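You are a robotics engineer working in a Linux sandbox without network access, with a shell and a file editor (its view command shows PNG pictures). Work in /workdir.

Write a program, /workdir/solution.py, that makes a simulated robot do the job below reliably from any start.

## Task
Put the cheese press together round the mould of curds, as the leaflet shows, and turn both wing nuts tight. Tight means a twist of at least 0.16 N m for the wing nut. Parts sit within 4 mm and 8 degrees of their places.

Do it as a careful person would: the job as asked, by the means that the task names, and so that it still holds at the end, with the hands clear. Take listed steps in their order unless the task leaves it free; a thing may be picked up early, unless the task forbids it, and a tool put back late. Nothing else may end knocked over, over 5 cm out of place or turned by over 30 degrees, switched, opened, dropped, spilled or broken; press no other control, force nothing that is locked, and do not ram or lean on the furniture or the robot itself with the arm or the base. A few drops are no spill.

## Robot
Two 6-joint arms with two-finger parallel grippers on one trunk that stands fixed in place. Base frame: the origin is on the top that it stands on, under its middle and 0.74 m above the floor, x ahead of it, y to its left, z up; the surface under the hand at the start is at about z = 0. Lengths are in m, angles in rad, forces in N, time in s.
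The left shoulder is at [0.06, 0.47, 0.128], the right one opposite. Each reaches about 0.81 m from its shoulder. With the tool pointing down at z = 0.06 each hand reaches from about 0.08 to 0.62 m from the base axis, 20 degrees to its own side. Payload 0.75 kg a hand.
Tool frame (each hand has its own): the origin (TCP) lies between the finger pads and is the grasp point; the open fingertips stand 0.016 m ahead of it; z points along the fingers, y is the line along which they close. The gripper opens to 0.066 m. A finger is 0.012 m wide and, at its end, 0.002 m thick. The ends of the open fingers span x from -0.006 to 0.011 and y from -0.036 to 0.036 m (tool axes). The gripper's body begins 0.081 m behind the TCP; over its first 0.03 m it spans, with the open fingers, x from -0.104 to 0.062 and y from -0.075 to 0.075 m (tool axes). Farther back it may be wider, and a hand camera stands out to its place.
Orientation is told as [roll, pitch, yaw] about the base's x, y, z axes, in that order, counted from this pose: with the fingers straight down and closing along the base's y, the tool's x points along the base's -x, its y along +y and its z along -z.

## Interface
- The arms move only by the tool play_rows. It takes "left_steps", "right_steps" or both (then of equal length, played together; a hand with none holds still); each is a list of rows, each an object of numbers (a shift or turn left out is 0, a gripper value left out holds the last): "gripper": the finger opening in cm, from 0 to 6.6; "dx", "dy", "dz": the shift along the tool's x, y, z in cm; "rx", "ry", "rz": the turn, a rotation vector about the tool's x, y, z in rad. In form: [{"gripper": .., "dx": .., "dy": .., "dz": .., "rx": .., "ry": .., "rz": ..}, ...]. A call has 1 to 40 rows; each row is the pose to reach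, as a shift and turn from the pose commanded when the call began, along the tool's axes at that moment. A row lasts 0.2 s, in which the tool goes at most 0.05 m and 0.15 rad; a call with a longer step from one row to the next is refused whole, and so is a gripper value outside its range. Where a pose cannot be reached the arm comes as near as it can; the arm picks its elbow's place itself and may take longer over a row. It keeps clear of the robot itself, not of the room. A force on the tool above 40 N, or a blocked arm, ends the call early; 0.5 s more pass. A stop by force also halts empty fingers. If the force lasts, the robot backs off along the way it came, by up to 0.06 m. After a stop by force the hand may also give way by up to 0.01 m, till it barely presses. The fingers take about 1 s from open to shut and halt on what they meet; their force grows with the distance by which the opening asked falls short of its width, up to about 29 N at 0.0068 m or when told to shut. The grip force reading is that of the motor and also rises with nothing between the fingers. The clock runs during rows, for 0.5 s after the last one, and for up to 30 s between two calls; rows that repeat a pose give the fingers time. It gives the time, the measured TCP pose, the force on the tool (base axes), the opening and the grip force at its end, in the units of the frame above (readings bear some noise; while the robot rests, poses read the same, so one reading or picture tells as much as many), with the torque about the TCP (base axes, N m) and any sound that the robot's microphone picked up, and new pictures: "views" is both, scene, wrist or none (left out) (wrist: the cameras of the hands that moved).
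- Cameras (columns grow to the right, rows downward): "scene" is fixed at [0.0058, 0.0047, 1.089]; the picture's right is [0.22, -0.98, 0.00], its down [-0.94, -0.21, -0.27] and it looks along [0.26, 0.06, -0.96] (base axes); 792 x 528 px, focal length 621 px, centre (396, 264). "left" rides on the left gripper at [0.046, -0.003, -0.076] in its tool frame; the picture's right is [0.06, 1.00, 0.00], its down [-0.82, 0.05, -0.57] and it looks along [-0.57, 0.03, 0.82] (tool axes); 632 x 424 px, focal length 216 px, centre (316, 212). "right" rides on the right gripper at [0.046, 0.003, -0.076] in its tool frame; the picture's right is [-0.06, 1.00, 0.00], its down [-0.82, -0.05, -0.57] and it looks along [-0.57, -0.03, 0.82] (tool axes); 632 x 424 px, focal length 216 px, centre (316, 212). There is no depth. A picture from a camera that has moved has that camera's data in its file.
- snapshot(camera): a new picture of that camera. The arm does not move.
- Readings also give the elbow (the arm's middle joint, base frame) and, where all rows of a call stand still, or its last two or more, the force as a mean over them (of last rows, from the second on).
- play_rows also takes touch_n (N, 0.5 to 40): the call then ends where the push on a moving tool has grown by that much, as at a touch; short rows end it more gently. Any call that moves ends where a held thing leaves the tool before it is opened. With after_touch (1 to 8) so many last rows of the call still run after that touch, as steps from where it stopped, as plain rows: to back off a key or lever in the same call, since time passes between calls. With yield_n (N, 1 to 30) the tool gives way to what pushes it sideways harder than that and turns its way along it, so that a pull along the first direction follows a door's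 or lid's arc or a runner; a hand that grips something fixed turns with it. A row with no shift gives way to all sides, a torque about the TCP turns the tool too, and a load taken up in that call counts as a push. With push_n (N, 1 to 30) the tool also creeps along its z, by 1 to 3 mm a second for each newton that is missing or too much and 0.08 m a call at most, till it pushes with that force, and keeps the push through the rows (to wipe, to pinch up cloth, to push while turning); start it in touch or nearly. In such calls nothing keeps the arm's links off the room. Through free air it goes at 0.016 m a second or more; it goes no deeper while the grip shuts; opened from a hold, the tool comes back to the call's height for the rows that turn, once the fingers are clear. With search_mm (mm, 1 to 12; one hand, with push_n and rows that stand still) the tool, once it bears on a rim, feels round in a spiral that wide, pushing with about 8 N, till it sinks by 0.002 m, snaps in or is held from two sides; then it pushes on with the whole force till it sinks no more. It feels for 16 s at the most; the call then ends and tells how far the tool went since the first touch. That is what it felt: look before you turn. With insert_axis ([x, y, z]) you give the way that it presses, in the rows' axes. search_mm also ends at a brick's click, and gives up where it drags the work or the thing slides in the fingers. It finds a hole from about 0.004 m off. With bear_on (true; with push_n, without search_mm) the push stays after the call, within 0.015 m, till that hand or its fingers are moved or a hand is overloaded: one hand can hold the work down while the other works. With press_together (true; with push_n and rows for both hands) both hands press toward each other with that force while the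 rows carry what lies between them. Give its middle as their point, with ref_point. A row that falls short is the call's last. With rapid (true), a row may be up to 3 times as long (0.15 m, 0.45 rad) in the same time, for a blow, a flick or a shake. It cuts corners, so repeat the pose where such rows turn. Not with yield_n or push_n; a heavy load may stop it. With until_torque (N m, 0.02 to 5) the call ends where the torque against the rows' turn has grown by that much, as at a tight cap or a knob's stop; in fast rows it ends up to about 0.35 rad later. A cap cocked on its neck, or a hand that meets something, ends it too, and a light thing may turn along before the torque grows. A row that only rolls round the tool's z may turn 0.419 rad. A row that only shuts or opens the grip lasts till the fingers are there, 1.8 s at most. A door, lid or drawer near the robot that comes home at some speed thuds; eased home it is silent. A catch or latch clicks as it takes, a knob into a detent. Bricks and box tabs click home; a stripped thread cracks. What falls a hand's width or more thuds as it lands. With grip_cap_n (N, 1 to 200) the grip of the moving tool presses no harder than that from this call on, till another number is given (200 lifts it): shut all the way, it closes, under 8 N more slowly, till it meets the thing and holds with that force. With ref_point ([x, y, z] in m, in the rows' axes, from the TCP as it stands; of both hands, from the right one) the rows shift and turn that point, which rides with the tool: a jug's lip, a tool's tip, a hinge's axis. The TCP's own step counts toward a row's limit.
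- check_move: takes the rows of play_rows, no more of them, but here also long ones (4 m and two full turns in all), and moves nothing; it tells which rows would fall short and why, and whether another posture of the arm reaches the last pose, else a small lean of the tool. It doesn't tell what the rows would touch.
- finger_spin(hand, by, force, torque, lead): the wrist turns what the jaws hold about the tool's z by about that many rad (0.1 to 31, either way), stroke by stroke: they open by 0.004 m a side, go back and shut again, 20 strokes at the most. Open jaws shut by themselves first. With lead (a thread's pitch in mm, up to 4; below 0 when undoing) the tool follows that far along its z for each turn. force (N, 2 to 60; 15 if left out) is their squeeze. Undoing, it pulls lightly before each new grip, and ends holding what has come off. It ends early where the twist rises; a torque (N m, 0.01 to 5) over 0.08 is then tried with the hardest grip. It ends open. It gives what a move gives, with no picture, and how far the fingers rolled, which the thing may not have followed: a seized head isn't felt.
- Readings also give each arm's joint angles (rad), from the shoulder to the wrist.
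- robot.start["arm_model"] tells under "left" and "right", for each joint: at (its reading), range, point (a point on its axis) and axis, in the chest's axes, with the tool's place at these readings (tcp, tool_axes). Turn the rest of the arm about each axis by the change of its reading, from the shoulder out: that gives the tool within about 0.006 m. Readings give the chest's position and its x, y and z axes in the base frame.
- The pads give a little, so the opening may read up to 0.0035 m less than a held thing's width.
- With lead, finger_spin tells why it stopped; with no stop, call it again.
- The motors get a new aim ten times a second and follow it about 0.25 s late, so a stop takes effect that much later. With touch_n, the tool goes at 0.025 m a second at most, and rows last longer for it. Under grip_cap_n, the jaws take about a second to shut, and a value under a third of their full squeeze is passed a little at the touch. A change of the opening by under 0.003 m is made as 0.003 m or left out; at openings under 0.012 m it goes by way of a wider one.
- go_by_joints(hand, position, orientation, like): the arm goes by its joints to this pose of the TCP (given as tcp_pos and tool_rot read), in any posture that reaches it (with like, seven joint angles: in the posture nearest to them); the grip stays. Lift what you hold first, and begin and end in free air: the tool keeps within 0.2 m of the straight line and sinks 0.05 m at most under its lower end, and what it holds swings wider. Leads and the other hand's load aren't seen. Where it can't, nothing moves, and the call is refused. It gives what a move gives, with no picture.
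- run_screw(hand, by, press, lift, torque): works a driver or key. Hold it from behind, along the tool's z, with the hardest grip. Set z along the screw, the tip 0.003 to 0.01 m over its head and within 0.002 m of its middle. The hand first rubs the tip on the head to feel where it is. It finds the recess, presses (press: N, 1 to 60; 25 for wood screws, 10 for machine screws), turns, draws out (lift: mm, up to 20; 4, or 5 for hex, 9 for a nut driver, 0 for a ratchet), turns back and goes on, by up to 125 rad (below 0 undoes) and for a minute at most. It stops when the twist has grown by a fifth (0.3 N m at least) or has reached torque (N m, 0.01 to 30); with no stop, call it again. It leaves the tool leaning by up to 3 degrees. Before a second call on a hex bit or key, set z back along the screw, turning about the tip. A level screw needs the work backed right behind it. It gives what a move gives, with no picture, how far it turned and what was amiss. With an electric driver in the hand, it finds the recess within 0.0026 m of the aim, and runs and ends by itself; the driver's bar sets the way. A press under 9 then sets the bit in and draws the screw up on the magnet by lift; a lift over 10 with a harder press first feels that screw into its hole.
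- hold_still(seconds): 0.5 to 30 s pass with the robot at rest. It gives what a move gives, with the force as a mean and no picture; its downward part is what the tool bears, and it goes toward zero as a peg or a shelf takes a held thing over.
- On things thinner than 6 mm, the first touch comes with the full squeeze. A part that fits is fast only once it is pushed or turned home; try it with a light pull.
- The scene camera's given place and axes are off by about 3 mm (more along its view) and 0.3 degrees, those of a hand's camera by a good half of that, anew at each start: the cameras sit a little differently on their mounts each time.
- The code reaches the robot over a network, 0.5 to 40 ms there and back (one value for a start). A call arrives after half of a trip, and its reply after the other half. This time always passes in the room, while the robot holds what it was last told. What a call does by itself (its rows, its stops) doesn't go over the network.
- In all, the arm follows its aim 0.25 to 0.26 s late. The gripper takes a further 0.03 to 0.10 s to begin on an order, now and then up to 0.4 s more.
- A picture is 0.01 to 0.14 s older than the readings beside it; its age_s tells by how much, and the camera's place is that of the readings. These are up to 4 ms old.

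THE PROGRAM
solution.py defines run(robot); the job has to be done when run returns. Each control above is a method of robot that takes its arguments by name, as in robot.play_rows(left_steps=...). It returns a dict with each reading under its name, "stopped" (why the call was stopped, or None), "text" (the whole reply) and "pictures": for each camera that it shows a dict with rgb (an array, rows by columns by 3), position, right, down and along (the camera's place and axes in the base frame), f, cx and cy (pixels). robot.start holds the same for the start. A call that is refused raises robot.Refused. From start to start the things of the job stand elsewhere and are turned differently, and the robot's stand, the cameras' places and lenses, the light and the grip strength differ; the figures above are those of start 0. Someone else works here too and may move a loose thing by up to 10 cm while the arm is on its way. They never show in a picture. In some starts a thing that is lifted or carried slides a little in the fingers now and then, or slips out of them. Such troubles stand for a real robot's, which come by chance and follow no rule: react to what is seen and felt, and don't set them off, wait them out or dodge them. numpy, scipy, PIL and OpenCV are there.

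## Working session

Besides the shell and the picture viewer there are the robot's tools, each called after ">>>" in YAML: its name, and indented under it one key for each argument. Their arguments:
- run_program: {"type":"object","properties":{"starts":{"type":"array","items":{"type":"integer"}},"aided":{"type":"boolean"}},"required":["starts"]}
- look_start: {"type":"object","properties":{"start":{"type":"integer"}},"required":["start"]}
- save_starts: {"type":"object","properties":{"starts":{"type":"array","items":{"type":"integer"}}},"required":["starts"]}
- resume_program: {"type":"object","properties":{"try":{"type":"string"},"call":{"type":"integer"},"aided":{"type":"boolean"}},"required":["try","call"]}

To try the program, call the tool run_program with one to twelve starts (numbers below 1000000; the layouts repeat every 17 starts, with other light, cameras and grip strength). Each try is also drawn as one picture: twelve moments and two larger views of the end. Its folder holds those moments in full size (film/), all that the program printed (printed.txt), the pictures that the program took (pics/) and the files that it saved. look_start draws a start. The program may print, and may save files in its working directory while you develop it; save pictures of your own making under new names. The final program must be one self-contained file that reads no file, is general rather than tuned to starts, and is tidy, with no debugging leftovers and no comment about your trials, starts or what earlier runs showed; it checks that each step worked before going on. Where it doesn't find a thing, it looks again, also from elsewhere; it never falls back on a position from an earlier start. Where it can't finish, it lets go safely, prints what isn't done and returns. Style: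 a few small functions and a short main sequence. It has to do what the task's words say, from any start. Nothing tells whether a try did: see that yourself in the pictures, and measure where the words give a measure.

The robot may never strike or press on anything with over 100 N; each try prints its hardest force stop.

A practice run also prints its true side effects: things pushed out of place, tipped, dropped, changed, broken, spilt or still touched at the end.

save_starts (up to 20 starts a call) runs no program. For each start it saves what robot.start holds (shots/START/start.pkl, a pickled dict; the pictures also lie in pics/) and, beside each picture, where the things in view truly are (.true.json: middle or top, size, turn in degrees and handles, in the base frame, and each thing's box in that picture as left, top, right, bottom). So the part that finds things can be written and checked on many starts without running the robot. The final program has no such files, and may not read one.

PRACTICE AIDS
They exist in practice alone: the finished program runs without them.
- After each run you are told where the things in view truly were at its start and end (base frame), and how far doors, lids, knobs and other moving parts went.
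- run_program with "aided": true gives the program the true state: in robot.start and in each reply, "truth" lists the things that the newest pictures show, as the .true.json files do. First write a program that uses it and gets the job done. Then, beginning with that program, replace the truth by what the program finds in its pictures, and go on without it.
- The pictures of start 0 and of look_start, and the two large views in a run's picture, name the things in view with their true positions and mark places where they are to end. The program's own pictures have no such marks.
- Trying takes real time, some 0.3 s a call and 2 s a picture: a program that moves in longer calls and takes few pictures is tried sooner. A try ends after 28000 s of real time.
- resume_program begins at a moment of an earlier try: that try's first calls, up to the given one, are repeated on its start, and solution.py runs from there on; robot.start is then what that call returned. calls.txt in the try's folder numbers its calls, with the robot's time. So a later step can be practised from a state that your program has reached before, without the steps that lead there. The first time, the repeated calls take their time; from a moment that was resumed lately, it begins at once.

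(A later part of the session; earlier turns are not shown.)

```bash
cd /workdir && cat src/a_geo.py src/b_shapes.py src/d_arm.py
```

```text
"""Puts the cheese press together as its leaflet shows and turns both wing nuts tight.

Every part is modelled as a few convex solids.  The same models serve to find the parts in the
pictures, to calibrate the arms and to plan moves that touch nothing.  Poses are 4 x 4 matrices.
"""
import itertools
from collections import namedtuple

import cv2
import numpy as np
from numpy.linalg import inv, norm
from scipy.ndimage import gaussian_filter1d
from scipy.optimize import least_squares
from scipy.spatial import ConvexHull, KDTree

MM = 0.001
DEG = np.pi / 180
X, Y, Z = np.eye(3)
DOWN = np.diag([-1.0, 1.0, -1.0])


class Setback(Exception):
    """A step did not work out; it may be tried again."""


# ---------------------------------------------------------------- geometry

def turn(vector):
    return cv2.Rodrigues(np.asarray(vector, float))[0]


def turn_vector(R):
    axis = np.array([R[2, 1] - R[1, 2], R[0, 2] - R[2, 0], R[1, 0] - R[0, 1]]) / 2
    angle = np.arctan2(norm(axis), (np.trace(R) - 1) / 2)
    return cv2.Rodrigues(R)[0].ravel() if angle > 3 else axis / np.sinc(angle / np.pi)


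def pose(position=(0, 0, 0), R=None):
    T = np.eye(4)
    T[:3, 3] = position
    if R is not None:
        T[:3, :3] = R
    return T


def upright(position, yaw=0.0):
    return pose(position, turn(Z * yaw))


def moved(T, shift=(0, 0, 0), spin=(0, 0, 0)):
    """T shifted, and turned about its own origin, both along the outer axes."""
    return pose(T[:3, 3] + shift, turn(spin) @ T[:3, :3])


def change(A, B):
    """The shift and the turn that take pose A to pose B."""
    return np.r_[B[:3, 3] - A[:3, 3], turn_vector(B[:3, :3] @ A[:3, :3].T)]


def between(A, B, step=0.03, swing=0.1):
    """Evenly spaced poses after A up to B."""
    d = change(A, B)
    n = int(max(1, np.ceil(norm(d[:3]) / step), np.ceil(norm(d[3:]) / swing)))
    return [moved(A, d[:3] * k / n, d[3:] * k / n) for k in range(1, n + 1)]


def apply(T, points):
    return np.asarray(points) @ T[:3, :3].T + T[:3, 3]


def unit(vector):
    return vector / norm(vector)


def wrap(angle, period=2 * np.pi):
    return (angle + period / 2) % period - period / 2


def bearing(vector):
    return np.arctan2(vector[1], vector[0])


def lean(T):
    """The angle between a pose's z axis and the vertical."""
    return np.arccos(np.clip(T[2, 2], -1, 1))


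def levelled(T, height):
    return upright([T[0, 3], T[1, 3], height], bearing(T[:, 0]))


# ---------------------------------------------------------------- the parts (lengths in mm)

# Colours as log(red / green) and log(blue / green) relative to the table, with their spreads.
COLOURS = {
    "table": (0.0, 0.0, 0.09, 0.08), "wood": (0.42, -0.18, 0.13, 0.16),
    "dark wood": (0.56, -0.05, 0.16, 0.14), "tin": (0.12, 0.22, 0.16, 0.10),
    "blue": (-0.35, 0.65, 0.45, 0.35), "white": (0.27, 0.10, 0.11, 0.13),
    "cream": (0.31, -0.02, 0.10, 0.13), "red": (1.40, 0.08, 0.55, 0.30),
    "brass": (0.36, -0.75, 0.20, 0.42), "steel": (0.20, 0.20, 0.16, 0.12),
}


FACE, HOLE = 1, -1


class Solid:
    """A convex piece of a part.  A flat one, a FACE or a HOLE, shows its outline but hides nothing."""

    def __init__(self, corners, colour=None, flat=0):
        self.corners = np.array(corners, float) * MM
        self.colour, self.flat = colour, flat
        if not flat:
            self.planes = np.unique(ConvexHull(self.corners).equations.round(7), axis=0)


def ring(radius, z, at=(0, 0)):
    a = np.linspace(0, 2 * np.pi, 48 if radius > 20 else 24, endpoint=False)
    return np.c_[at[0] + radius * np.cos(a), at[1] + radius * np.sin(a), z + 0 * a]


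def drum(colour, *levels, at=(0, 0)):
    """A round solid through the given (radius, height) levels."""
    return Solid(np.vstack([ring(r, z, at) for r, z in levels]), colour)


def box(colour, xs, ys, zs, flat=0):
    return Solid(list(itertools.product(xs, ys, zs)), colour, flat)


def mouth(colour, radius, z, at=(0, 0)):
    return Solid(ring(radius, z, at), colour, HOLE)


def face(colour, radius, z):
    return Solid(ring(radius, z), colour, FACE)


def finger(side, back, gap=0.0):
    """The last part of one finger, from its tip to that far behind the tool's origin."""
    corners = [(PAD_X + x * (8.1 - 0.235 * z + 0.0016 * z * z), side * (gap / 2 + y), z)
               for x in (-1, 1) for z in (16, 2, -back) for y in (max(0, 2 - z) / 10, 8.3 - 0.42 * z)]
    return Solid(corners, "black")


def wing(side):
    corners = [(7, 2.4), (11.6, 2.4), (20.1, 14), (18.5, 22), (12.6, 22), (7, 11)]
    return Solid([(side * x, y, z) for x, z in corners for y in (-1.5, 1.5)], "steel")


def skin(shape, spacing):
    """Points spread over a shape's surface."""
    points = []
    for solid in shape:
        for a, b, c in [] if solid.flat else solid.corners[ConvexHull(solid.corners).simplices]:
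            steps = np.linspace(0, 1, int(2 * max(norm(a - b), norm(b - c), norm(c - a)) / spacing) + 2)
            points += [a + u * (b - a) + v * (c - a) for u in steps for v in steps if u + v < 1.001]
    points = np.array(points)
    points = points[np.argsort(-norm(points - points.mean(0), axis=1))]
    return points[np.unique(np.round(points / spacing), axis=0, return_index=True)[1]]


PAD_X = 2.9
FINGERS = {side: [finger(side, 58), box("black", (-26, 32), (0, side * 42), (-80, -52))] for side in (1, -1)}
HAND_SHAPE = [box("black", (-38, 36), (-77, 77), (-105, -75)), box("black", (-38, 30), (-46, 46), (-225, -105)),
              box("black", (-108, -38), (-26, 26), (-138, -93)), box("black", (30, 62), (-13, 13), (-102, -72))]
FINGER_SKIN, HAND_SKIN = skin(FINGERS[1], 0.008), skin(HAND_SHAPE, 0.013)

ROD_X, ROD_TOP = 88 * MM, 199.2 * MM
ROD = [drum(None, (3.75, z0), (3.75, z1)) for z0, z1 in ((31, 75), (75, 120), (120, 160))] + \
      [drum("steel", (3.7, 160), (3.7, 198.5), (3, 199.2)), drum("steel", (8.5, 29.6), (8.5, 31))]
BASE = [box(None, (-111.5, 111.5), (-71.7, 71.7), (4.9, 29.6)), box("wood", (-111.5, 111.5), (-71.7, 71.7), (29.6,), FACE)] + \
       [Solid(solid.corners / MM + X * x, solid.colour) for solid in ROD for x in (-88, 88)] + \
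       [drum("dark wood", (3.45, 29.6), (3.45, 38.1), at=(x, y)) for x in (-47.35, 47.35) for y in (-47.35, 47.35)]
SHAPES = {
    "base": BASE,
    "tray": [drum(None, (61.5, 0), (63, 13)), face("tin", 63, 13), mouth("tin", 59.8, 13)],
    "dish": [drum("blue", (56.2, 0), (56.5, 22)), face("blue", 56.5, 22), mouth("blue", 52.4, 22)],
    "mould": [drum("white", (52, 0), (52, 70)), face("white", 52, 70), mouth("white", 49, 70)],
    "follower": [drum("wood", (47.9, 0), (47.9, 11.8)), face("wood", 47.9, 11.8),
                 drum("wood", (13, 11.8), (13, 29.6)), face("wood", 13, 29.6)],
    "block": [drum("dark wood", (24, 0), (24, 33.7)), face("dark wood", 24, 33.7)],
    "bar": [box("wood", (-108, 108), (-18, 18), (0, 20)), box("wood", (-108, 108), (-18, 18), (20,), FACE),
            box("wood", (-12.7, 12.7), (-4.7, 4.7), (20,), HOLE), mouth("wood", 4.7, 20, (88, 0)), mouth("wood", 4.7, 20, (-88, 0))],
    "gauge": [box("cream", (-12, 12), (-4.1, 4.1), (0, 68))],
    "spring": [drum("red", (9.45, 0), (9.45, 30)), mouth("red", 4.85, 30)],
    "collar": [drum(None, (12.25, 0), (12.25, 7.8)), face("brass", 12.25, 7.8), mouth("brass", 4.65, 7.8)],
    "nut": [drum("steel", (7.7, 0), (7.7, 10.8)), face(None, 7.7, 10.8), mouth(None, 3.7, 10.4), wing(1), wing(-1)],
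}
STACK = ("tray", "dish", "mould", "follower", "block")
ROUND = (*STACK, "spring", "collar")
FRAME = ("base", "bar", "gauge", "spring", "collar")
HOLDER = [box("dark wood", (-23, 23), (-69, 17), (-2, 11))]
ARM_FOOT = [drum(None, (r, 0), (r, z)) for r, z in ((112, 30), (88, 110), (74, 200))]
CAMERA_POST = [drum(None, (52, 0), (52, 60)), box(None, (-150, 35), (-35, 35), (0, 900))]
LEAFLET = [box(None, (z / 2 - 30, 195), (-212, 212), (0, z)) for z in (60, 110, 160, 210, 268)]
# ---------------------------------------------------------------- the arms

UPPER_ARM, FOREARM, HAND = np.array([0.0596, 0.3]), 0.3, 0.1997
JOINT_RANGE = np.array([[-3.0, -1.75, 0.5, -2.6, 0.2, -3.0], [3.0, 1.19, 2.75, 2.6, 2.12, 3.0]])
BIG_JOINTS = np.array([1, 1, 1, 0, 0, 0])
OPEN, SHUT = 0.066, 0.8 * MM
PARKED = (0, 0.22, 0.28, 0, 0, 0)
# What calibration finds for an arm, and how far each is expected to lie from its usual value:
# joint offsets, sag of three joints, shift and tilt of the arm's foot, shift and turn of the camera.
USUAL = np.zeros(20)
UNUSUAL = np.r_[0.025, 0.01, 0.01, 0.05, 0.025, 0.05, [0.001] * 3, [2.5 * MM] * 3, [0.005] * 2, [0.8 * MM] * 3, [0.003] * 3]


def read_turn(angles):
    roll, pitch, yaw = angles
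    return turn(Z * yaw) @ turn(Y * pitch) @ turn(X * roll) @ DOWN


def turn_angles(R):
    R = R @ DOWN
    return [float(a) for a in (np.arctan2(R[2, 1], R[2, 2]), -np.arcsin(R[2, 0]), np.arctan2(R[1, 0], R[0, 0]))]


class Arm:
    """One arm: its kinematics as calibrated, its camera, and moves that allow for joint friction."""

    def __init__(self, robot, side):
        self.robot, self.side = robot, side
        self.sign = 1 if side == "left" else -1
        self.senses = np.array([-self.sign, 1, 1, -self.sign, 1, -self.sign])
        start = robot.start
        self.shoulder = np.array(start["arm_model"][side]["point"][1]) + Z * start["chest position"][2]
        self.lens = start["pictures"][side]
        self.table = View(self.lens).table
        self.other, self.held, self.grasp = None, None, None
        self.edges, self.twists = np.zeros((2, 6)), []
        self.take(start)
        self.aim = self.q.copy()
        self.camera = inv(self.forward(self.q)) @ camera_pose(self.lens)
        self.tune(USUAL)

    def tune(self, values):
        self.offset, self.sag, shift, tilt, camera = np.split(values, [6, 9, 12, 14])
        self.foot = pose(self.shoulder + shift, turn([*tilt, 0])) @ pose(-self.shoulder)
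        self.mount = moved(self.camera, camera[:3], camera[3:])

    # kinematics

    def forward(self, q):
        R = turn(Z * q[0])
        elbow = self.shoulder + R @ turn(Y * q[1]) @ [UPPER_ARM[0], 0, UPPER_ARM[1]]
        R = R @ turn(Y * (q[1] + q[2]))
        wrist = elbow + FOREARM * R[:, 2]
        R = R @ turn(Z * q[3]) @ turn(Y * q[4]) @ turn(Z * q[5])
        return pose(wrist + HAND * R[:, 2], R)

    def slopes(self, q):
        T = self.forward(q)
        return np.array([change(T, self.forward(q + step)) for step in 1e-5 * np.eye(6)]).T / 1e-5

    def inverse(self, T):
        """The elbow-up joint angles for a pose; beyond its reach the elbow comes out straight."""
        wrist = T[:3, 3] - HAND * T[:3, 2] - self.shoulder
        upper, kink = norm(UPPER_ARM), np.arctan2(*UPPER_ARM)
        bend = np.arccos(np.clip((wrist @ wrist - upper ** 2 - FOREARM ** 2) / (2 * upper * FOREARM), -1, 1))
        rise = np.arctan2(norm(wrist[:2]), wrist[2]) - np.arctan2(FOREARM * np.sin(bend), upper + FOREARM * np.cos(bend))
        R = turn(-Y * (rise + bend)) @ turn(-Z * bearing(wrist)) @ T[:3, :3]
        return np.array([bearing(wrist), rise - kink, bend + kink, np.arctan2(R[1, 2], R[0, 2]),
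                         np.arccos(np.clip(R[2, 2], -1, 1)), np.arctan2(R[2, 1], -R[2, 0])])

    def weights(self, q):
        """The torque that weight puts on the shoulder, the elbow and the wrist."""
        upper = UPPER_ARM @ [np.cos(q[1]), np.sin(q[1])]
        fore, hand = FOREARM * np.sin(q[1] + q[2]), HAND * np.sin(q[1] + q[2] + q[4])
        return 9.81 * np.cumsum([0.34 * hand, 1.32 * fore, 2.1 * upper])[::-1]

    def error(self, q):
        """How far the true joint angles lie from the readings: fixed offsets and sag under weight."""
        return self.offset + np.insert(self.sag * self.weights(q), [0, 2, 3], 0)

    def trail(self, q):
        """How far each joint comes to rest from its aim on average, and how far friction adds to that."""
        shoulder, elbow, wrist = self.weights(q)
        return (np.array([0, 2.7 * shoulder, 2.1 * elbow, 0, 4 * wrist, 0]) * 1e-3,
                np.array([5, 1.5 + 1.6 * abs(shoulder), 2 + 1.8 * abs(elbow), 1.5, 1.5, 2.5]) * 1e-3)

    def solve(self, T):
        """The readings at which the hand truly has pose T."""
        true = self.inverse(inv(self.foot) @ T)
        return true - self.error(true - self.error(true))

    def strain(self, T):
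        """How awkward a pose is for this arm: small where it is easy, infinite where it is out of reach."""
        q = self.solve(T)
        room = np.minimum(q - JOINT_RANGE[0], JOINT_RANGE[1] - q)
        return np.inf if room.min() < 0 else float((0.12 / (room + 0.1)).sum() + 0.03 * q[5] ** 2)

    def reaches(self, T):
        return self.strain(T) < np.inf

    def body(self, T, gap, loaded=True):
        """Points on the forearm, the hand and, if loaded, what it holds."""
        finger = FINGER_SKIN + Y * gap / 2
        points = [HAND_SKIN, finger, finger * [1, -1, 1]]
        if self.held and loaded:
            points.append(apply(self.grasp, self.held.skin))
        q, wrist = self.inverse(T), T[:3, 3] - HAND * T[:3, 2]
        back = turn(Z * q[0]) @ turn(Y * (q[1] + q[2])) @ -Z
        return np.vstack([apply(T, np.vstack(points)), wrist - 0.045 * Z + np.outer(np.arange(0, FOREARM, 0.02), back)])

    def hand_at(self, q):
        return self.foot @ self.forward(q + self.error(q))

    @property
    def hand(self):
        return self.hand_at(self.q)

    def stance(self, T):
        """A hand pose as bearing, distance and height from the arm's foot, heading, bank and tilt."""
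        out = T[:3, 3] - self.shoulder
        R = turn(-Z * bearing(out)) @ T[:3, :3] @ DOWN
        return np.array([bearing(out), norm(out[:2]), T[2, 3], np.arctan2(-R[0, 1], R[1, 1]),
                         np.arcsin(np.clip(R[2, 1], -1, 1)), np.arctan2(R[2, 0], R[2, 2])])

    def posed(self, stance):
        towards, distance, height, heading, bank, tilt = stance
        position = [*self.shoulder[:2] + distance * turn(Z * towards)[:2, 0], height]
        return pose(position, turn(Z * (towards + heading)) @ turn(X * bank) @ turn(-Y * tilt) @ DOWN)

    def sweep(self, A, B):
        """The poses after A up to B, along an arc round the arm's foot."""
        a, b = self.stance(A), self.stance(B)
        n = int(np.ceil(max(norm((b - a)[:3] * [max(a[1], b[1]), 1, 1]) / 0.03, abs(b - a)[[0, 3, 4, 5]].sum() / 0.11, 1)))
        return [self.posed(a + (b - a) * k / n) for k in range(1, n + 1)]

    # readings and pictures

    def take(self, reply):
        """Takes in the readings; the joint angles are sharpened by the pose, which has other noise."""
        side = self.side
        T = pose(reply[side + "_tcp_pos"], read_turn(reply[side + "_tool_rot"]))
        self.joints = list(reply[side + "_joint angles"])
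        q = np.delete(self.joints, 2) * self.senses
        weight = 1 / np.repeat([0.15 * MM, 1.2e-3, 0.5e-3], [3, 3, 6])
        slopes = np.vstack([self.slopes(q), np.eye(6)]) * weight[:, None]
        self.q = q + np.linalg.lstsq(slopes, np.r_[change(self.forward(q), T), [0] * 6] * weight)[0]
        self.gap = reply[side + "_finger_gap"]
        self.force, self.torque = np.array(reply[side + "_ft_force"]), np.array(reply[side + "_torque"])

    def fingers(self, hand):
        return [(shape, hand @ pose(Y * side * self.gap / 2)) for side, shape in FINGERS.items()]

    def shapes(self):
        return [*self.fingers(self.hand), (HAND_SHAPE, self.hand)]

    def picture(self):
        return self.robot.snapshot(camera=self.side)["pictures"][self.side]

    def hiders(self, hand):
        """What of the robot stands in the camera's way: these fingers and the other hand."""
        return self.fingers(hand) + self.other.shapes()

    def look(self):
        return View(self.picture(), self.hand @ self.mount, self.hiders(self.hand), self.table)

    # calibration

    def find_mount(self, pictures):
        """Corrects the camera's place on the hand by where the open fingertips show."""
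        tips = [finger(side, 11, OPEN / MM) for side in (1, -1)]
        spread = [3 * MM] * 3 + [0.2 * DEG] * 3
        fits = [refine([View(p, self.camera, table=self.table)], [Fit(tips, np.eye(4), spread)], reaches=(12, 8, 4, 2.5, 2))
                for p in pictures]
        shift = np.median([change(np.eye(4), fit.T) for fit in fits], axis=0)
        self.camera = inv(moved(np.eye(4), shift[:3], shift[3:])) @ self.camera
        self.tune(USUAL)

    # moves

    def reset(self, T):
        """Goes to T through free air by the joints, which makes the robot's aim known."""
        aim = self.solve(T)
        goal = self.forward(aim)
        self.take(self.robot.go_by_joints(hand=self.side, position=goal[:3, 3].tolist(),
                                          orientation=turn_angles(goal[:3, :3]), like=self.joints))
        self.aim = aim

    def spaced(self, aims):
        """These joint aims, with more between those that lie farther apart than a row can go."""
        rows = [self.aim]
        for aim in aims:
            step, rolls = change(self.forward(rows[-1]), self.forward(aim)), np.array_equal(aim[:5], rows[-1][:5])
            size = abs(aim[5] - rows[-1][5]) / 0.36 if rolls else max(norm(step[:3]) / 0.045, norm(step[3:]) / 0.14)
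            rows += list(np.linspace(rows[-1], aim, int(size) + 2)[1:])
        return rows[1:]

    def play(self, aims, gap=None, **options):
        """Plays rows through the given joint aims."""
        aims = self.spaced(aims)
        for first in range(0, len(aims), 40):
            back, rows = inv(self.forward(self.aim)), []
            for aim in aims[first:first + 40]:
                step = back @ self.forward(aim)
                values = np.r_[step[:3, 3] * 100, turn_vector(step[:3, :3])].tolist()
                rows.append(dict(zip(("dx", "dy", "dz", "rx", "ry", "rz"), values)))
                if gap is not None:
                    rows[-1]["gripper"] = float(gap * 100)
            reply = self.robot.play_rows(**{self.side + "_steps": rows}, **options)
            self.take(reply)
            self.aim = aim
            if reply["stopped"] or "hand out of reach" in reply["text"]:
                self.aim = self.q.copy()
                raise Setback("the %s arm was %s" % (self.side, reply["stopped"] or "at the end of its reach"))

    def follow(self, poses, gap=None):
        """Moves the hand through true poses, aiming each joint ahead by as much as it trails."""
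        last, aims = self.q, []
        sag, friction = self.trail(last)
        lag = np.clip((self.aim + sag - last) / friction, -1, 1)
        for T in poses:
            q = self.solve(T)
            sag, friction = self.trail(q)
            lag = np.clip(lag + (q - last) / 0.003, -1, 1)
            aims.append(q - sag + lag * friction)
            last = q
        self.play(aims, gap)
        self.edges = np.zeros((2, 6))

    def go(self, T, step=0.02):
        self.follow(between(self.hand, T, step))

    def nudge(self, shift):
        """Moves the aim on from where it is, whatever the hand has made of it."""
        T = self.forward(self.aim)
        self.play([self.inverse(P) for P in between(T, moved(T, shift), 0.008)])

    def steer(self, T):
        """One small step to pose T.  Each big joint that is off is aimed past its friction; what the
        joints then fall short by goes into edges, one row for each way of turning."""
        goal, before = self.solve(T), self.q
        sag, friction = self.trail(goal)
        way = np.sign(goal - before) * (abs(goal - before) > 0.8e-3) * BIG_JOINTS
        share = np.array([1 + way, 1 - way]) / 2
        self.play([goal - sag + way * friction + (share * self.edges).sum(0)])
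        short = (goal - self.q) * np.where(BIG_JOINTS, 0.6 * abs(way), 0.35)
        stuck = abs(way) * ((self.q - before) * way < 0.5e-3) > 0
        short[stuck] = (way * np.maximum(abs(short), 1.5e-3))[stuck]
        self.edges = np.clip(self.edges + np.ceil(share) * short, -0.014, 0.014)

    def miss(self, T):
        """How far the held part, or else the hand, lies from where it would be with the hand at T."""
        point = self.grasp[:3, 3] if self.held else np.zeros(3)
        return apply(T, point) - apply(self.hand, point)

    def settle(self, T, within, tries=10):
        """Steers the hand till it is that near to pose T (twice that in height)."""
        for _ in range(tries):
            if norm(self.miss(T) * [1, 1, 0.5]) < within and norm(change(self.hand, T)[3:]) < 0.4 * DEG + 5 * within:
                break
            self.steer(T)
        say("   settle", _, self.miss(T) * 1e3, level=2)

    def sink(self, T, step):
        """Lowers the hand straight to pose T, unless it comes to bear on something; tells the height left."""
        left = lowest = -self.miss(T)[2]
        pressed, edges, free = 0, self.edges, None
        while left > 0.6 * MM and pressed < min(left, 5 * MM):
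            self.steer(moved(T, Z * max(left - step, -0.5 * MM)))
            left, pressed = -self.miss(T)[2], pressed + 0.6 * step
            say("   sink", self.miss(T) * 1e3, "pressed %.1f" % (pressed * 1e3), self.force, level=2)
            if left < lowest - 0.4 * step:
                lowest, pressed, edges = left, 0, self.edges
            if free is None or not pressed:
                free = self.force[2]
            elif self.force[2] > free + 7:
                break
        self.edges = edges
        return left

    def roll(self, angle):
        """Turns the wrist alone, to that reading."""
        self.play([np.r_[self.aim[:5], angle]])

    def set_gap(self, gap):
        self.play([self.aim], gap, grip_cap_n=200)
        self.play([self.aim] * 2)

    def relax(self):
        """Takes off what the arm presses or pulls with."""
        self.play([self.q - self.trail(self.q)[0] + self.edges.mean(0)])
```

```bash
cd /workdir && cat src/e_room.py; sed -n 1,250p src/h_handle.py
```

```text
# ---------------------------------------------------------------- the table and what stands on it

class Part:
    """One part of the press.  Once it is fitted, seat is its pose on the base."""

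    def __init__(self, kind, T):
        self.kind, self.T, self.origin, self.seat, self.checked = kind, T, T, None, False
        self.shape = SHAPES[kind]
        self.skin = skin(self.shape, 0.012)
        self.size = np.ptp(self.skin, axis=0).max()

    def adopted(self, seen):
        """Its pose as seen; a round part keeps the turn about its axis that it had."""
        if self.kind not in ROUND:
            return seen
        return moved(self.T, seen[:3, 3] - self.T[:3, 3], np.cross(self.T[:3, 2], seen[:3, 2]))


def joined(parts, origin):
    """Fitted parts as one shape, about an origin on the base."""
    return [Solid(apply(inv(origin) @ part.seat, solid.corners) / MM, solid.colour, solid.flat)
            for part in parts for solid in part.shape]


def outlines(shape, T):
    """Each solid as an upright prism with a rounded rectangle under it: place, turn, half sides, radius, bottom, top."""
    for solid in shape:
        if not solid.flat:
            corners = apply(T, solid.corners).astype(np.float32)
            (x, y), (a, b), angle = cv2.minAreaRect(corners[:, :2].copy())
            centre, radius = cv2.minEnclosingCircle(corners[:, :2].copy())
            round_one = np.pi * radius ** 2 < a * b
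            plan = (*centre, 0, 0, 0, radius) if round_one else (x, y, angle * DEG, a / 2, b / 2, 0)
            yield *plan, corners[:, 2].min(), corners[:, 2].max()


class Obstacles:
    """Things to keep clear of, among them the table and an arm that stands still."""

    def __init__(self, things, table=True, arm=None):
        self.table, self.arm = table, arm and KDTree(arm.body(arm.hand, arm.gap))
        self.prisms = np.array([prism for shape, T in things for prism in outlines(shape, T)], np.float32)

    def distance(self, points):
        low, high = points.min(0), points.max(0)
        x, y, _, a, b, radius, _, top = self.prisms.T
        span = np.hypot(a, b) + radius + 0.04
        near = (x + span > low[0]) & (x - span < high[0]) & (y + span > low[1]) & (y - span < high[1]) & (top + 0.04 > low[2])
        x, y, angle, a, b, radius, bottom, top = self.prisms[near].T
        px, py, pz = points.astype(np.float32).T[..., None]
        cos, sin = np.cos(angle), np.sin(angle)
        u, v = abs((px - x) * cos + (py - y) * sin) - a, abs((py - y) * cos - (px - x) * sin) - b
        aside = np.hypot(u.clip(0), v.clip(0)) - radius
        to_arm = self.arm.query(points[::4], distance_upper_bound=0.08)[0].min() - 0.035 if self.arm else 1
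        apart = np.maximum(aside, np.maximum(pz - top, bottom - pz))
        return min(apart.min(initial=0.04), to_arm, low[2] if self.table else 1)


class Room:
    """The arms, the parts and the fixed things, and ways for the arms between them."""

    def __init__(self, robot):
        self.robot, self.arms = robot, [Arm(robot, side) for side in ("left", "right")]
        self.arms[1].other, self.arms[0].other = self.arms
        self.parts, self.base, self.home = [], None, None
        self.scene, self.scene_error = None, np.eye(4)
        self.begun, self.failed = None, []
        self.fixed = [(CAMERA_POST, np.eye(4))] + [(ARM_FOOT, pose([*arm.shoulder[:2], 0])) for arm in self.arms]
        self.random = np.random.default_rng(0)

    def things(self, *skip):
        """The parts as shapes and poses, a held one where it is now."""
        for arm in self.arms:
            if arm.held:
                arm.held.T = arm.hand @ arm.grasp
        return [(part.shape, part.T) for part in self.parts if part not in skip]

    def obstacles(self, arm):
        return Obstacles(self.fixed + self.things(arm.held), arm=arm.other)

    def fitted(self):
        return [part for part in self.parts if part.seat is not None]

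    def loose(self, kind):
        return [part for part in self.parts if part.kind == kind and part.seat is None]

    def move_base(self, T):
        for part in self.fitted():
            part.T = T @ part.seat

    def route(self, arm, A, B, gap, tries=150):
        """Poses from A to B that keep the arm and its load clear of everything, or None."""
        if direct := self.short_route(arm, A, B, gap, tries):
            return direct
        home = arm.posed([*PARKED[:4], *arm.stance(A)[4:]] if arm.held else PARKED)
        second = self.short_route(arm, home, B, gap, tries)
        first = second and self.short_route(arm, A, home, gap, tries)
        return first and first + second

    def short_route(self, arm, A, B, gap, tries):
        obstacles = self.obstacles(arm)
        ends = [(T, 0.7 * obstacles.distance(arm.body(T, gap)) - 2 * MM) for T in (A, B)]

        def clear(T):
            needed = min(margin, *(room + 0.2 * norm(T[:3, 3] - end[:3, 3]) for end, room in ends))
            return obstacles.distance(arm.body(T, gap)) >= needed

        for margin, count in ((0.025, 20), (0.015, tries)):
            for stops in itertools.islice(self.detours(arm, arm.stance(A), arm.stance(B)), count):
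                legs = [arm.sweep(P, Q) for P, Q in zip([A] + stops, stops + [B])]
                poses = [T for leg in legs for T in leg + leg[-1:]]
                if (all(map(clear, poses[::-3])) and all(map(arm.reaches, poses)) and all(map(clear, poses))
                        and abs(np.diff([arm.solve(T) for T in [A] + poses], axis=0)).max() < 0.4):
                    return poses
        return None

    def detours(self, arm, a, b):
        """Stops to try on the way between two stances: none, then ever higher ones, then any."""
        def raised(stance, height, scatter):
            stance = stance + scatter * self.random.normal(size=6) * [0.2, 0.07, 0, 0.7, 0, 0 if arm.held else 0.3]
            stance[1:3] = max(stance[1], 0.2), max(stance[2], height)
            while stance[1] > 0.3 and not arm.reaches(arm.posed(stance)):
                stance[1] -= 0.02
            return arm.posed(stance)

        yield []
        for height in np.arange(0.08, 0.36, 0.04):
            yield [raised(a, height, 0), raised(b, height, 0)]
        while True:
            height = self.random.uniform(0.1, 0.34)
            yield [raised(stance, height, self.random.integers(2)) for stance in (a, a, b, b)][self.random.integers(2):]

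    def travel(self, arm, T, gap=None):
        poses = self.route(arm, arm.hand, T, max(arm.gap, gap or 0), 400)
        if poses is None:
            raise Setback("there is no clear way for the %s arm" % arm.side)
        arm.follow(poses, gap)

    def travel_to_any(self, arm, options, gap=OPEN):
        """Takes an empty hand to the first of these poses that has a clear way; tells whether there was one."""
        for T in options:
            poses = self.route(arm, arm.hand, T, OPEN, 40)
            if poses:
                arm.follow(poses, gap)
                return True
        return False

    def park(self, arm):
        if norm(arm.hand[:3, 3] - arm.posed(PARKED)[:3, 3]) > 0.03:
            self.travel(arm, arm.posed(PARKED), OPEN)


# ---------------------------------------------------------------- planning how to carry a part

TILTS = (0, 12, 22, 32, 42, 52, 65, 78, -15, -30, -45, -55, -70)
LYING_TILTS = (0, 18, -18, 35, -35, 42, -42, 50, -50)
HOVER = 0.035
OWN_ROOM = 0.117  # the robot may refuse to bring a hand nearer than this to the axis of its arm's foot
HUB = 15.4 * MM
Carry = namedtuple("Carry", "cost arm grip start end")


class Grip:
    """A way to hold a part, given in degrees and mm: the hand's tilt, the jaws' direction and place on the part,
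    how low the fingertips go, how much of the fingers bears on it, its width there and the opening beforehand.
    All that is told for the part as it rests when it is taken."""

    def __init__(self, tilt, direction, x, y, low, depth, width, opening, bank=0, rest=np.eye(4)):
        height = low + depth / 2 * np.cos(tilt * DEG) + 4.9 * abs(np.sin(tilt * DEG))
        R = turn(X * bank * DEG) @ turn(-Y * tilt * DEG) @ DOWN
        on_part = inv(rest) @ upright([0, 0, 0], direction * DEG) @ pose(np.array([x, y, height]) * MM, R)
        self.T = on_part @ pose(np.array([-PAD_X, 0, depth / 2 - 16]) * MM)
        self.cost, self.width, self.opening, self.lean = abs(x) / 80, width * MM, opening * MM, lean(rest)
        self.beyond = 3 * MM if low < 1 else 0  # fingertips that have to reach the table feel for it


def tilted(*ways, tilts=TILTS):
    return [Grip(tilt, *numbers) for tilt in tilts for numbers in ways]


def by_a_wing(rest, tilts):
    """Grips across the width of either wing of a lying nut; across both wings it would roll out of the jaws."""
    ways = []
    for side, flip in itertools.product((1, -1), (0, np.pi)):
        middle, tip = apply(rest, np.array([[side * 15.6, 0, 16.5], [side * 20.1, 0, 25.4]]) * MM)
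        direction = bearing(tip - middle) + flip
        x, y, _ = turn(-Z * direction) @ middle / MM
        ways.append((direction / DEG, x, y, 0.5, 10, 10.3, 26, 0, rest))
    return tilted(*ways, tilts=tilts)


# The grips with which each part is fitted.  A nut is held by its hub, on the wrist's axis, so that it can be turned.
GRIPS = {
    "tray": tilted(*((0, 0, side * 61.2, 3.5, 9, 3, 24, -side * 4.5) for side in (1, -1))),
    "dish": tilted(*((0, 0, side * 54.3, 12.5, 9.5, 3.5, 24) for side in (1, -1))),
    "mould": tilted(*((0, 0, side * 50.2, 56, 14, 3, 24) for side in (1, -1))),
    "follower": tilted((0, 0, 0, 14, 15, 26, 48)),
    "block": tilted((0, 0, 0, 15, 18, 48, 66)),
    "bar": tilted(*((0, x, 0, 5, 15, 36, 48) for x in (0, -25, 25, -55, 55))),
    "gauge": tilted((0, 0, 0, 52, 16, 8, 30), (90, 0, 0, 52, 16, 24, 44)),
    "spring": tilted((0, 0, 0, 14, 16, 19, 36)),
    "collar": tilted((0, 0, 0, 1, 7, 25, 42)),
    "nut": [Grip(0, 0, -PAD_X, 0, 3.5, 7.3, HUB / MM, 36)],
}
# More grips, for standing up or shifting a part that lies on its side.
TABLE_GRIPS = {
    "spring": tilted(*((side * 90, side * -7, 0, 2, 15, 19, 36, 0, RESTS["spring"][1]) for side in (1, -1)), tilts=LYING_TILTS),
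    "nut": by_a_wing(LYING, LYING_TILTS) + by_a_wing(TIPPED, LYING_TILTS[:3]),
}


def turns(kind, fitted=False):
    """The turns about its own axis that make no difference to a loose or a fitted part."""
    step = 15 if kind in ROUND or (kind == "nut" and fitted) else 180
    return [upright([0, 0, 0], angle * DEG) for angle in range(0, 360, step)]


def best_hold(arm, obstacles, hands, opening, rise):
    """The cost of the best of some hand poses from which the hand can also rise that far, and that pose."""
    slants = [0.6 * (np.pi - lean(hand)) ** 2 + 0.25 * (hand[2, 0] > 0.1) for hand in hands]
    strains = [max(arm.strain(hand), arm.strain(moved(hand, Z * rise))) + slant for hand, slant in zip(hands, slants)]
    best = (np.inf, None)
    for n in np.argsort(strains):
        if strains[n] >= best[0]:
            break
        bodies = [arm.body(moved(hands[n], Z * rise * share), opening, False) for share in (0, 0.5, 1)]
        bulk = [body[:len(HAND_SKIN)] for body in bodies]
        room = min(*map(obstacles.distance, bulk), bulk[0][:, 2].min())
        to_foot = norm((bodies[0] - arm.shoulder).clip([-1, -1, 0]), axis=1).min()
        cost = strains[n] + 0.01 / max(room, 1e-6) + 120 * max(0, OWN_ROOM - to_foot)
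        if room > 0.005 and cost < best[0] and bodies[0][:, 2].min() > 0 and min(map(obstacles.distance, bodies)) > 0.0015:
            best = (cost, hands[n])
    return best


def holds(room, part, T, rise=HOVER, fitted=False, among=None):
    """For each arm and grip that can hold a part at pose T, the cost and the hand's pose."""
    nest = [p for p in room.parts if fitted and (part.kind, p.kind) in (("dish", "tray"), ("follower", "mould"))]
    obstacles, found = Obstacles(room.fixed + room.things(part, *nest), table=False), {}
    grips = GRIPS[part.kind] + ([] if fitted else TABLE_GRIPS.get(part.kind, []))
    for arm, grip in itertools.product(room.arms, grips) if among is None else among:
        cost, hand = best_hold(arm, obstacles, [T @ twist @ grip.T for twist in turns(part.kind, fitted)], grip.opening, rise)
        if hand is not None:
            found[arm, grip] = cost + grip.cost + room.failed.count((arm, grip)), hand
    return found


def pick_holds(room, part, T, among=None):
    """The holds with which a part that rests on the table at pose T can be picked up."""
    among = among or itertools.product(room.arms, GRIPS[part.kind] + TABLE_GRIPS.get(part.kind, []))
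    return holds(room, part, T, among=[(arm, grip) for arm, grip in among if abs(grip.lean - lean(T)) < 10 * DEG])


def carries(starts, ends):
    """The ways to carry a part between two places, given its holds at both; the best first."""
    found = [Carry(starts[key][0] + 1.5 * ends[key][0], *key, starts[key][1], ends[key][1]) for key in starts if key in ends]
    return sorted(found, key=lambda carry: carry.cost)


def free_places(room, part):
    """Poses in which a part may rest on bare table, well clear of everything."""
    obstacles, rests = Obstacles(room.fixed + room.things(part), table=False), RESTS.get(part.kind, [np.eye(4)])
    patch = np.vstack([ring(20 + share * part.size / MM, 0) for share in (0, 0.25, 0.5)]) * MM
    for n in range(0 if part.kind == "gauge" else 3000):
        x, y, yaw = room.random.uniform([0.05, -0.38, -np.pi], [0.48, 0.38, np.pi])
        T = upright([x, y, 0], yaw) @ rests[n % len(rests)]
        table = sample(room.scene.likeness("table"), room.scene.project(patch + [x, y, 0])[0][None])
        if (table > 0.05).mean() > 0.93 and obstacles.distance(apply(T, part.skin)) > 0.035:
            yield T


def stopovers(room, part, ends):
    """The holds for putting a part down on the table where it can be taken anew and go on to these ends."""
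    places = ((T, carries(pick_holds(room, part, T, ends), ends)) for T in itertools.islice(free_places(room, part), 400))
    found = {}
    for T, onward in itertools.islice(((T, onward) for T, onward in places if onward), 60 if part.kind == "nut" else 12):
        for key, (cost, hand) in holds(room, part, T).items():
            if key not in found or cost + onward[0].cost < found[key][0]:
                found[key] = cost + onward[0].cost, hand
    return found


def has_way(room, part, carry, rise):
    """Whether the arm can get to a part and carry it on."""
    arm, above = carry.arm, moved(carry.start, Z * HOVER)
    if not room.route(arm, arm.hand, above, carry.grip.opening):
        return False
    arm.held, arm.grasp, before = part, inv(carry.start) @ part.T, part.T
    way = room.route(arm, above, moved(carry.end, Z * rise), carry.grip.width)
    arm.held, part.T = None, before
    return bool(way)


def plan_carry(room, part, starts, ends, rise):
    """The best next carry of a part, and whether it goes all the way; otherwise it ends on the table."""
    for stops in range(3):
        for carry in carries(starts, ends)[:8]:
            if has_way(room, part, carry, HOVER if stops else rise):
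                return carry, not stops
        ends = stopovers(room, part, ends)
    raise Setback("no way is found to bring the %s to its place" % part.kind)


# ---------------------------------------------------------------- picking up and putting down

IN_HAND = np.array([2 * MM] * 3 + [3 * DEG] * 3)


def in_hand(room, arm):
    """Checks by the hand's own camera how the part lies in the fingers; a clear change is taken over."""
    part, view = arm.held, arm.look()
    others = room.things(part)
    as_taken = refine([view], [Fit(part.shape, part.T, IN_HAND)], others)
    fit = locate(view, part.shape, part.T, IN_HAND, 14, others)
    note("in hand", arm, view, part, fit, level=2)
    if fit.weakest > 0.5 and fit.support > as_taken.support + 0.08:
        arm.grasp = inv(arm.hand) @ part.adopted(fit.T)


def check_grip(arm, width, name):
    say("gap", arm.gap, width, level=2)
    if not max(width - 0.005, SHUT) < arm.gap < width + 0.004:
        raise Setback("the %s is not in the fingers as it should be" % name)


def reach_round(arm, part, hand, grip):
    """Lowers the open fingers round a part, to that hand pose."""
    arm.settle(moved(hand, Z * 0.018), 1.2 * MM)
    left = arm.sink(moved(hand, -Z * grip.beyond), 3 * MM) - grip.beyond
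    if left > 4.5 * MM:
        raise Setback("the fingers do not get round the %s" % part.kind)
    if grip.beyond:
        arm.relax()
    arm.settle(moved(hand, Z * max(left, -grip.beyond)), 0.7 * MM, tries=5)
    say("at grasp", mm(change(arm.hand, hand)), level=2)


def take(arm, part, hand, grip, rise=HOVER):
    """Grips a part with the hand at that pose, and lifts it."""
    reach_round(arm, part, hand, grip)
    arm.grasp = inv(arm.hand) @ part.T
    arm.grasp[1, 3] = (inv(hand) @ part.T)[1, 3]
    arm.set_gap(0.0)
    check_grip(arm, grip.width, part.kind)
    arm.held = part
    arm.go(moved(arm.hand, Z * rise), 0.01)
    check_grip(arm, grip.width, part.kind)


def pick(room, part, carry):
    """Takes a part off the table."""
    arm, on_part = carry.arm, inv(part.T) @ carry.start
    room.travel(arm, moved(carry.start, Z * HOVER), carry.grip.opening)
    for _ in range(2):
        if not pin_down(room, arm.look(), part) or abs(lean(part.T @ on_part) - lean(carry.start)) > 10 * DEG:
            raise Setback("the %s does not lie as it did" % part.kind)
        arm.go(moved(part.T @ on_part, Z * 0.02))
    part.origin = part.T
    take(arm, part, part.T @ on_part, carry.grip)


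def let_go(arm):
    """Opens the fingers and takes them up and away."""
    arm.relax()
    arm.held = None
    arm.set_gap(min(OPEN, arm.gap + 0.014))
    arm.go(moved(arm.hand, Z * HOVER), 0.01)


def set_down(room, arm, T):
    """Puts the held part down on the table at pose T."""
    part, hand = arm.held, T @ inv(arm.grasp)
    room.travel(arm, moved(hand, Z * HOVER))
    arm.go(moved(hand, Z * 0.012))
    arm.sink(moved(hand, -Z * 0.003), 2 * MM)
    part.T, part.checked = T, False
    let_go(arm)


def put_aside(room, arm):
    """Puts the held part back where it came from, or else on any free place."""
    part = arm.held
    room.park(arm.other)
    obstacles = Obstacles(room.fixed + room.things(part), table=False)
    for T in itertools.chain([part.origin], itertools.islice(free_places(room, part), 100)):
        hands = [T @ twist @ inv(arm.grasp) for twist in turns(part.kind)]
        hand = best_hold(arm, obstacles, hands, arm.gap + 0.014, HOVER)[1]
        if hand is not None and room.route(arm, arm.hand, moved(hand, Z * HOVER), arm.gap):
            return set_down(room, arm, hand @ arm.grasp)
    raise Setback("there is nowhere to put the %s down" % part.kind)


# ---------------------------------------------------------------- measuring on the press

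SHAKE = np.repeat([3 * MM, 0.6 * DEG], 3)
ROUGH = np.array([4 * MM, 4 * MM, 3 * MM, 0.8 * DEG, 0.8 * DEG, 2 * DEG])
SEATED = np.array([1.2 * MM, 1.2 * MM, 0.5 * MM, 0.3 * DEG, 0.3 * DEG, 0.3 * DEG])
CARRIED = np.array([2.5 * MM, 2.5 * MM, 2 * MM, 1.2 * DEG, 1.2 * DEG, 1.5 * DEG])


def telling(room, camera, part):
    """What a camera would learn about where a part is relative to the base, as an information matrix."""
```

```bash
cd /workdir && sed -n 251,470p src/h_handle.py; cat src/i_nuts.py
```

```text
    own, base = (Outline(camera, p.shape, p.T, room.things(p)).linearise(camera, p.T)[1] for p in (part, room.base))
    shift, eye = own[:, :3], np.vstack([own[:, 6:], base[:, 6:]])
    coupled = shift.T @ own[:, 6:]
    information = shift.T @ shift - coupled @ inv(eye.T @ eye + np.diag((2 * SHAKE) ** -2)) @ coupled.T
    ray = unit(part.T[:3, 3] - camera.T[:3, 3])
    across = np.eye(3) - np.outer(ray, ray)
    return across @ information @ across / 9 * (len(base) > 110)


def lookout(room, arm, part, known):
    """Moves an arm to where its camera adds most to what is known about a part's place, unless it is there."""
    def doubt(T):
        return np.trace(inv(known + telling(room, Camera(arm.lens, T @ arm.mount, arm.hiders(T)), part))[:2, :2])

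    point, near = apply(part.T, part.skin.mean(0)) - 0.02 * Z, 0.11 + 0.4 * part.size
    poses = itertools.islice(viewpoints(room, arm, point, (0.1, 1.0), (near, near + 0.18)), 30)
    options, present = sorted(((doubt(T), T) for T in poses), key=lambda option: option[0]), doubt(arm.hand)
    say("   lookout", len(options), "now %.1f" % (present ** .5 * 1e3), np.array([d for d, _ in options[:4]]) ** .5 * 1e3, level=2)
    room.travel_to_any(arm, [T for doubt, T in options[:8] if doubt < 0.8 * present])


def press_view(room, arm, part, slack):
    """A look at the press near a part, with the camera's pose made to agree with it; None if it does not show.

    Where the press shows farther from its known place than the slack allows, that place is corrected.
    """
    frame = [p for p in room.fitted() if p.kind in FRAME]
    view, others, pivot = arm.look(), room.things(*frame), pose(apply(inv(room.base.T), part.T[:3, 3]))
    shape, expected, fits = joined(frame, pivot), room.base.T @ pivot, []
    for reach in (0, 20, 45):
        fits.append(locate(view, shape, locate(view, shape, expected, ROUGH, reach, others).T, ROUGH, 0, others))
        if fits[-1].support > 0.82:
            break
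    fit = max(fits, key=lambda fit: fit.support)
    say("   press in view", arm.side, slack, mm(change(expected, fit.T)), "%.2f/%.2f/%d" % (fit.support, fit.weakest, fit.count), len(fits), level=2)
    if fit.support < 0.68 or fit.count < 110:
        return None
    if has_moved(expected, fit.T, slack):
        room.move_base(levelled(fit.T, pivot[2, 3]) @ inv(pivot))
    view.T = room.base.T @ pivot @ inv(fit.T) @ view.T
    return view


def press_views(room, part):
    """Views of a part on or over the press: from the hand that holds it, and from two sides by the free arms."""
    room.things()
    free = sorted((arm for arm in room.arms if not arm.held), key=lambda arm: norm((arm.hand - part.T)[:3, 3]))
    own = [press_view(room, arm, part, 0) for arm in room.arms if arm.held]
    views = [(view, inv(room.base.T) @ view.T) for view in own if view]
    wanted, known = len(views) + 2, np.diag(CARRIED[:3] ** -2)
    for arm in (free * 4)[:4]:
        lookout(room, arm, part, known)
        known = known + telling(room, Camera(arm.lens, arm.hand @ arm.mount, arm.hiders(arm.hand)), part)
        if view := press_view(room, arm, part, 2):
            views.append((view, inv(room.base.T) @ view.T))
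        if len(views) == wanted:
            for view, on_base in views:
                view.T = room.base.T @ on_base
            return [view for view, _ in views]
    raise Setback("the base does not show where it should be")


def measure(room, part, least):
    """Finds how a part lies on or over the base, and the stack under it; tells whether that much of it showed."""
    views = press_views(room, part)
    parts = [p for p in room.fitted() if p is not part] + [part]
    fits = [Fit(p.shape, p.T, CARRIED if p is part else SEATED * (1e-3 if p is room.base else 1)) for p in parts]
    for p, fit in zip(parts[1:], fits[1:]):
        search(views, fit, room.things(p))
    refine(views, fits, room.things(*parts), shake=SHAKE)
    note_all(room, views, parts, fits)
    for p, fit in zip(parts[:-1], fits):
        if p.kind in STACK and fit.weakest > 0.55 and fit.count > 150:
            p.seat = levelled(inv(room.base.T) @ p.adopted(fit.T), p.seat[2, 3])
    room.move_base(room.base.T)
    if fits[-1].support < least:
        return False
    part.T = part.adopted(fits[-1].T)
    for arm in room.arms:
        if arm.held is part:
            arm.grasp = inv(arm.hand) @ part.T
    return True


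# ---------------------------------------------------------------- fitting a part

PECKS = [np.zeros(3), *ring(1.8, 0)[::4] * MM]


def lower(arm, entry, seated):
    """Lowers the held part through the hand poses at its guide's entry and at its seat; tells whether it got there.

    Wherever it comes to bear too soon, it is lifted a little and tried beside that spot.
    """
    depth, above = entry[2, 3] - seated[2, 3], 0.004
    for shift in PECKS:
        arm.settle(moved(entry, shift + Z * above), 0.7 * MM)
        left = arm.sink(moved(entry, shift - Z * 0.006), 1.5 * MM) + depth - 0.006
        if left < depth - 0.005:
            left = arm.sink(moved(seated, shift - Z * MM), 3 * MM) - MM
        say("   peck", shift[:2] * 1e3, "left %.1f" % (left * 1e3))
        if left < min(7.5 * MM, depth / 2):
            return True
        above = left - depth + 0.004
    return False


def holds_fast(arm):
    """Whether what the hand grips withstands a light pull upwards."""
    arm.relax()
    start, edges = arm.hand, arm.edges
    for _ in range(2):
        arm.steer(moved(start, Z * 0.0045))
        say("   pull", (arm.hand - start)[:3, 3] * 1e3, arm.force)
    arm.edges = edges
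    return arm.hand[2, 3] - start[2, 3] < 0.0018


def start_thread(arm, entry, seated):
    """Sets the held nut on its rod and turns it, here and there, till the thread holds it; tells whether it does."""
    for shift in PECKS:
        arm.settle(moved(entry, shift + Z * 0.004), 0.5 * MM)
        left = arm.sink(moved(seated, shift - Z * 0.005), 1 * MM)
        say("   peck", shift[:2] * 1e3, "left %.1f" % (left * 1e3), arm.force)
        start = arm.aim[5]
        arm.roll(min(start, 0.3))
        arm.roll(arm.aim[5] + 2.4)
        say("   rolled", arm.force, arm.torque)
        if holds_fast(arm):
            return True
        arm.roll(start)
    return False


def lined_up(room, arm, planned, place, height):
    """The hand pose near the planned one that holds the part over a place on the base, at that height."""
    T = inv(room.base.T) @ planned @ arm.grasp
    yaw = bearing(T[:, 0]) - (wrap(bearing(T[:, 0]), np.pi) if arm.held.kind in ("bar", "gauge") else 0)
    return room.base.T @ upright([*place[:2, 3], height], yaw) @ inv(arm.grasp)


def insert(room, arm, planned, step):
    """Brings the held part to its seat."""
    part, guide = arm.held, next(part for part in room.fitted() if part.kind == step.guide)

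    def at(height, place=None):
        return lined_up(room, arm, planned, guide.seat @ step.seat if place is None else place, height)

    room.begun = part, step
    room.travel(arm, at(step.entry + HOVER))
    for _ in range(4):
        in_hand(room, arm)
        arm.go(at(step.entry + 0.012))
        arm.settle(at(step.entry + 0.009), 1.5 * MM)
        if measure(room, part, 0.4):
            report(room, arm)
            if part.kind == "nut":
                room.park(arm.other)
            if (start_thread if part.kind == "nut" else lower)(arm, at(step.entry), at(step.seat[2, 3], step.seat)):
                return
        room.things()
        arm.go(moved(arm.hand, Z * (step.entry + 0.025 - part.T[2, 3])), 0.01)
    raise Setback("the %s does not go in" % part.kind)


def on_seat(room, part, step):
    """The pose on the base at a step's seat, turned as the part is."""
    return upright(step.seat[:3, 3], bearing((inv(room.base.T) @ part.T)[:, 0]))


def count_as_fitted(room, part, seat):
    part.seat, room.begun = seat, None
    room.move_base(room.base.T)


def put_in(room, carry, step):
    """Seats the held part and lets go of it."""
    insert(room, carry.arm, carry.end, step)
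    check_grip(carry.arm, carry.grip.width, step.kind)
    room.things()
    let_go(carry.arm)


def rise_at(step):
    return step.entry - step.seat[2, 3] + HOVER


def seat_again(room, part, step):
    """Takes a part that sits badly on the press and seats it again."""
    starts, ends = (holds(room, part, T, rise_at(step), True) for T in (part.T, room.base.T @ step.seat))
    for carry in carries(starts, ends)[:6]:
        room.park(carry.arm.other)
        if room.route(carry.arm, carry.arm.hand, moved(carry.start, Z * HOVER), OPEN):
            room.travel(carry.arm, moved(carry.start, Z * HOVER), carry.grip.opening)
            take(carry.arm, part, carry.start, carry.grip, rise_at(step))
            return put_in(room, carry._replace(end=carry.start), step)
    raise Setback("the %s cannot be taken again" % part.kind)


def check_seat(room, part, step):
    """Looks at a part that was let go over its seat, and sees to it that it sits well."""
    room.parts += [] if part in room.parts else [part]
    for within in (2.5 * MM, 3.2 * MM, 4 * MM):
        part.T = room.base.T @ on_seat(room, part, step)
        if not (measure(room, part, 0.55) or measure(room, part, 0.5)):
            room.parts.remove(part)
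            raise Setback("the %s does not show where it was put" % part.kind)
        report(room, None, part)
        T = inv(room.base.T) @ part.T
        off = change(step.seat, T)
        if part.kind == "nut" or (norm(off[:2]) < within and abs(off[2]) < 3.5 * MM and lean(T) < 5 * DEG):
            return count_as_fitted(room, part, levelled(T, step.seat[2, 3]) if part.kind in STACK else on_seat(room, part, step))
        seat_again(room, part, step)
    raise Setback("the %s does not sit in its place" % part.kind)


# ---------------------------------------------------------------- turning the wing nuts

ON_ROD = np.array([0.7 * MM, 0.7 * MM, 1.5 * MM, 0.3 * DEG, 0.3 * DEG, 6 * DEG])
PITCH, LOWEST = 1.25 * MM, 190.3 * MM
WIDE, ROLL_END = 0.056, 1.6
TIGHT = 0.27  # N m over the wrist's friction: the 0.16 N m asked for, and a margin for the reading's scatter


def over_nut(arm, nut):
    """The hand pose that takes a nut by its hub from above, with the wrist wound back."""
    hands = [nut.T @ twist @ GRIPS["nut"][0].T for twist in turns("nut")]
    return min(hands, key=lambda T: abs(arm.solve(T)[5] - (ROLL_END - np.pi + 0.4)))


def see_nut(room, arm, nut):
    """Finds the press, and how a nut is turned on it, by a look from the hand over that nut."""
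    view = press_view(room, arm, nut, 0)
    if not view:
        raise Setback("the press does not show where it should be")
    others = room.things(nut)
    fits = [locate(view, nut.shape, moved(nut.T, spin=Z * yaw * DEG), ON_ROD, 0, others) for yaw in range(-90, 90, 10)]
    fit = max(fits, key=lambda fit: fit.support)
    note("nut", arm, view, nut, fit, level=2)
    if fit.support < 0.45:
        raise Setback("a wing nut does not show where it should be")
    nut.seat = moved(nut.seat, spin=Z * change(nut.T, fit.T)[5])
    room.move_base(room.base.T)


def stroke(room, arm, nut):
    """Turns a nut on by about half a turn, or till it is tight; tells whether it is."""
    arm.roll(arm.solve(over_nut(arm, nut))[5])
    arm.settle(over_nut(arm, nut), 0.7 * MM)
    arm.set_gap(0.0)
    check_grip(arm, HUB, "wing nut")
    start, twist = arm.q[5], 0
    while arm.aim[5] < ROLL_END and twist < TIGHT:
        arm.roll(arm.aim[5] + (0.26 if twist < 0.07 else 0.08))
        arm.twists.append(abs(arm.torque[2]))
        twist = arm.twists[-1] - np.median(arm.twists)
    turned = arm.q[5] - start
    nut.seat = moved(nut.seat, -Z * min(PITCH * turned / (2 * np.pi), nut.seat[2, 3] - LOWEST), -Z * turned)
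    room.move_base(room.base.T)
    say("   z %.1f gap %.1f" % (nut.T[2, 3] * 1e3, arm.gap * 1e3), np.array(arm.twists[-8:]), arm.force.round(), level=1 + (twist < 0.1))
    arm.relax()
    arm.set_gap(WIDE)
    return twist >= TIGHT


def turn_nut(room, nut, strokes):
    """Turns a nut on by that many strokes at most; tells whether it is tight."""
    look_round(room)
    arm = min(room.arms, key=lambda arm: norm((arm.shoulder - nut.T[:3, 3])[:2]))
    room.travel(arm, moved(over_nut(arm, nut), Z * 0.027), WIDE)
    see_nut(room, arm, nut)
    arm.settle(moved(over_nut(arm, nut), Z * 0.02), 1.5 * MM)
    arm.sink(over_nut(arm, nut), 3 * MM)
    for _ in range(strokes):
        see_nut(room, arm, nut)
        say("      true", np.round(true_rel(room, nut), 0) if true_rel(room, nut) is not None else None, "base", mm(change(room.home, room.base.T))[[0, 1, 5]].round(1), true_stack(room), level=2)
        if tight := stroke(room, arm, nut):
            break
    arm.go(moved(arm.hand, Z * 0.027), 0.01)
    return tight


def tighten(room):
    """Turns both nuts down by turns, so that the bar stays level, and then tries each once more."""
    nuts = [part for part in room.fitted() if part.kind == "nut"]
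    for strokes in (7, 12, 3):
        tight = [turn_nut(room, nut, strokes) for nut in nuts]
        checkpoint(room, "round")
    if not all(tight):
        raise Setback("the wing nuts do not come tight")
```

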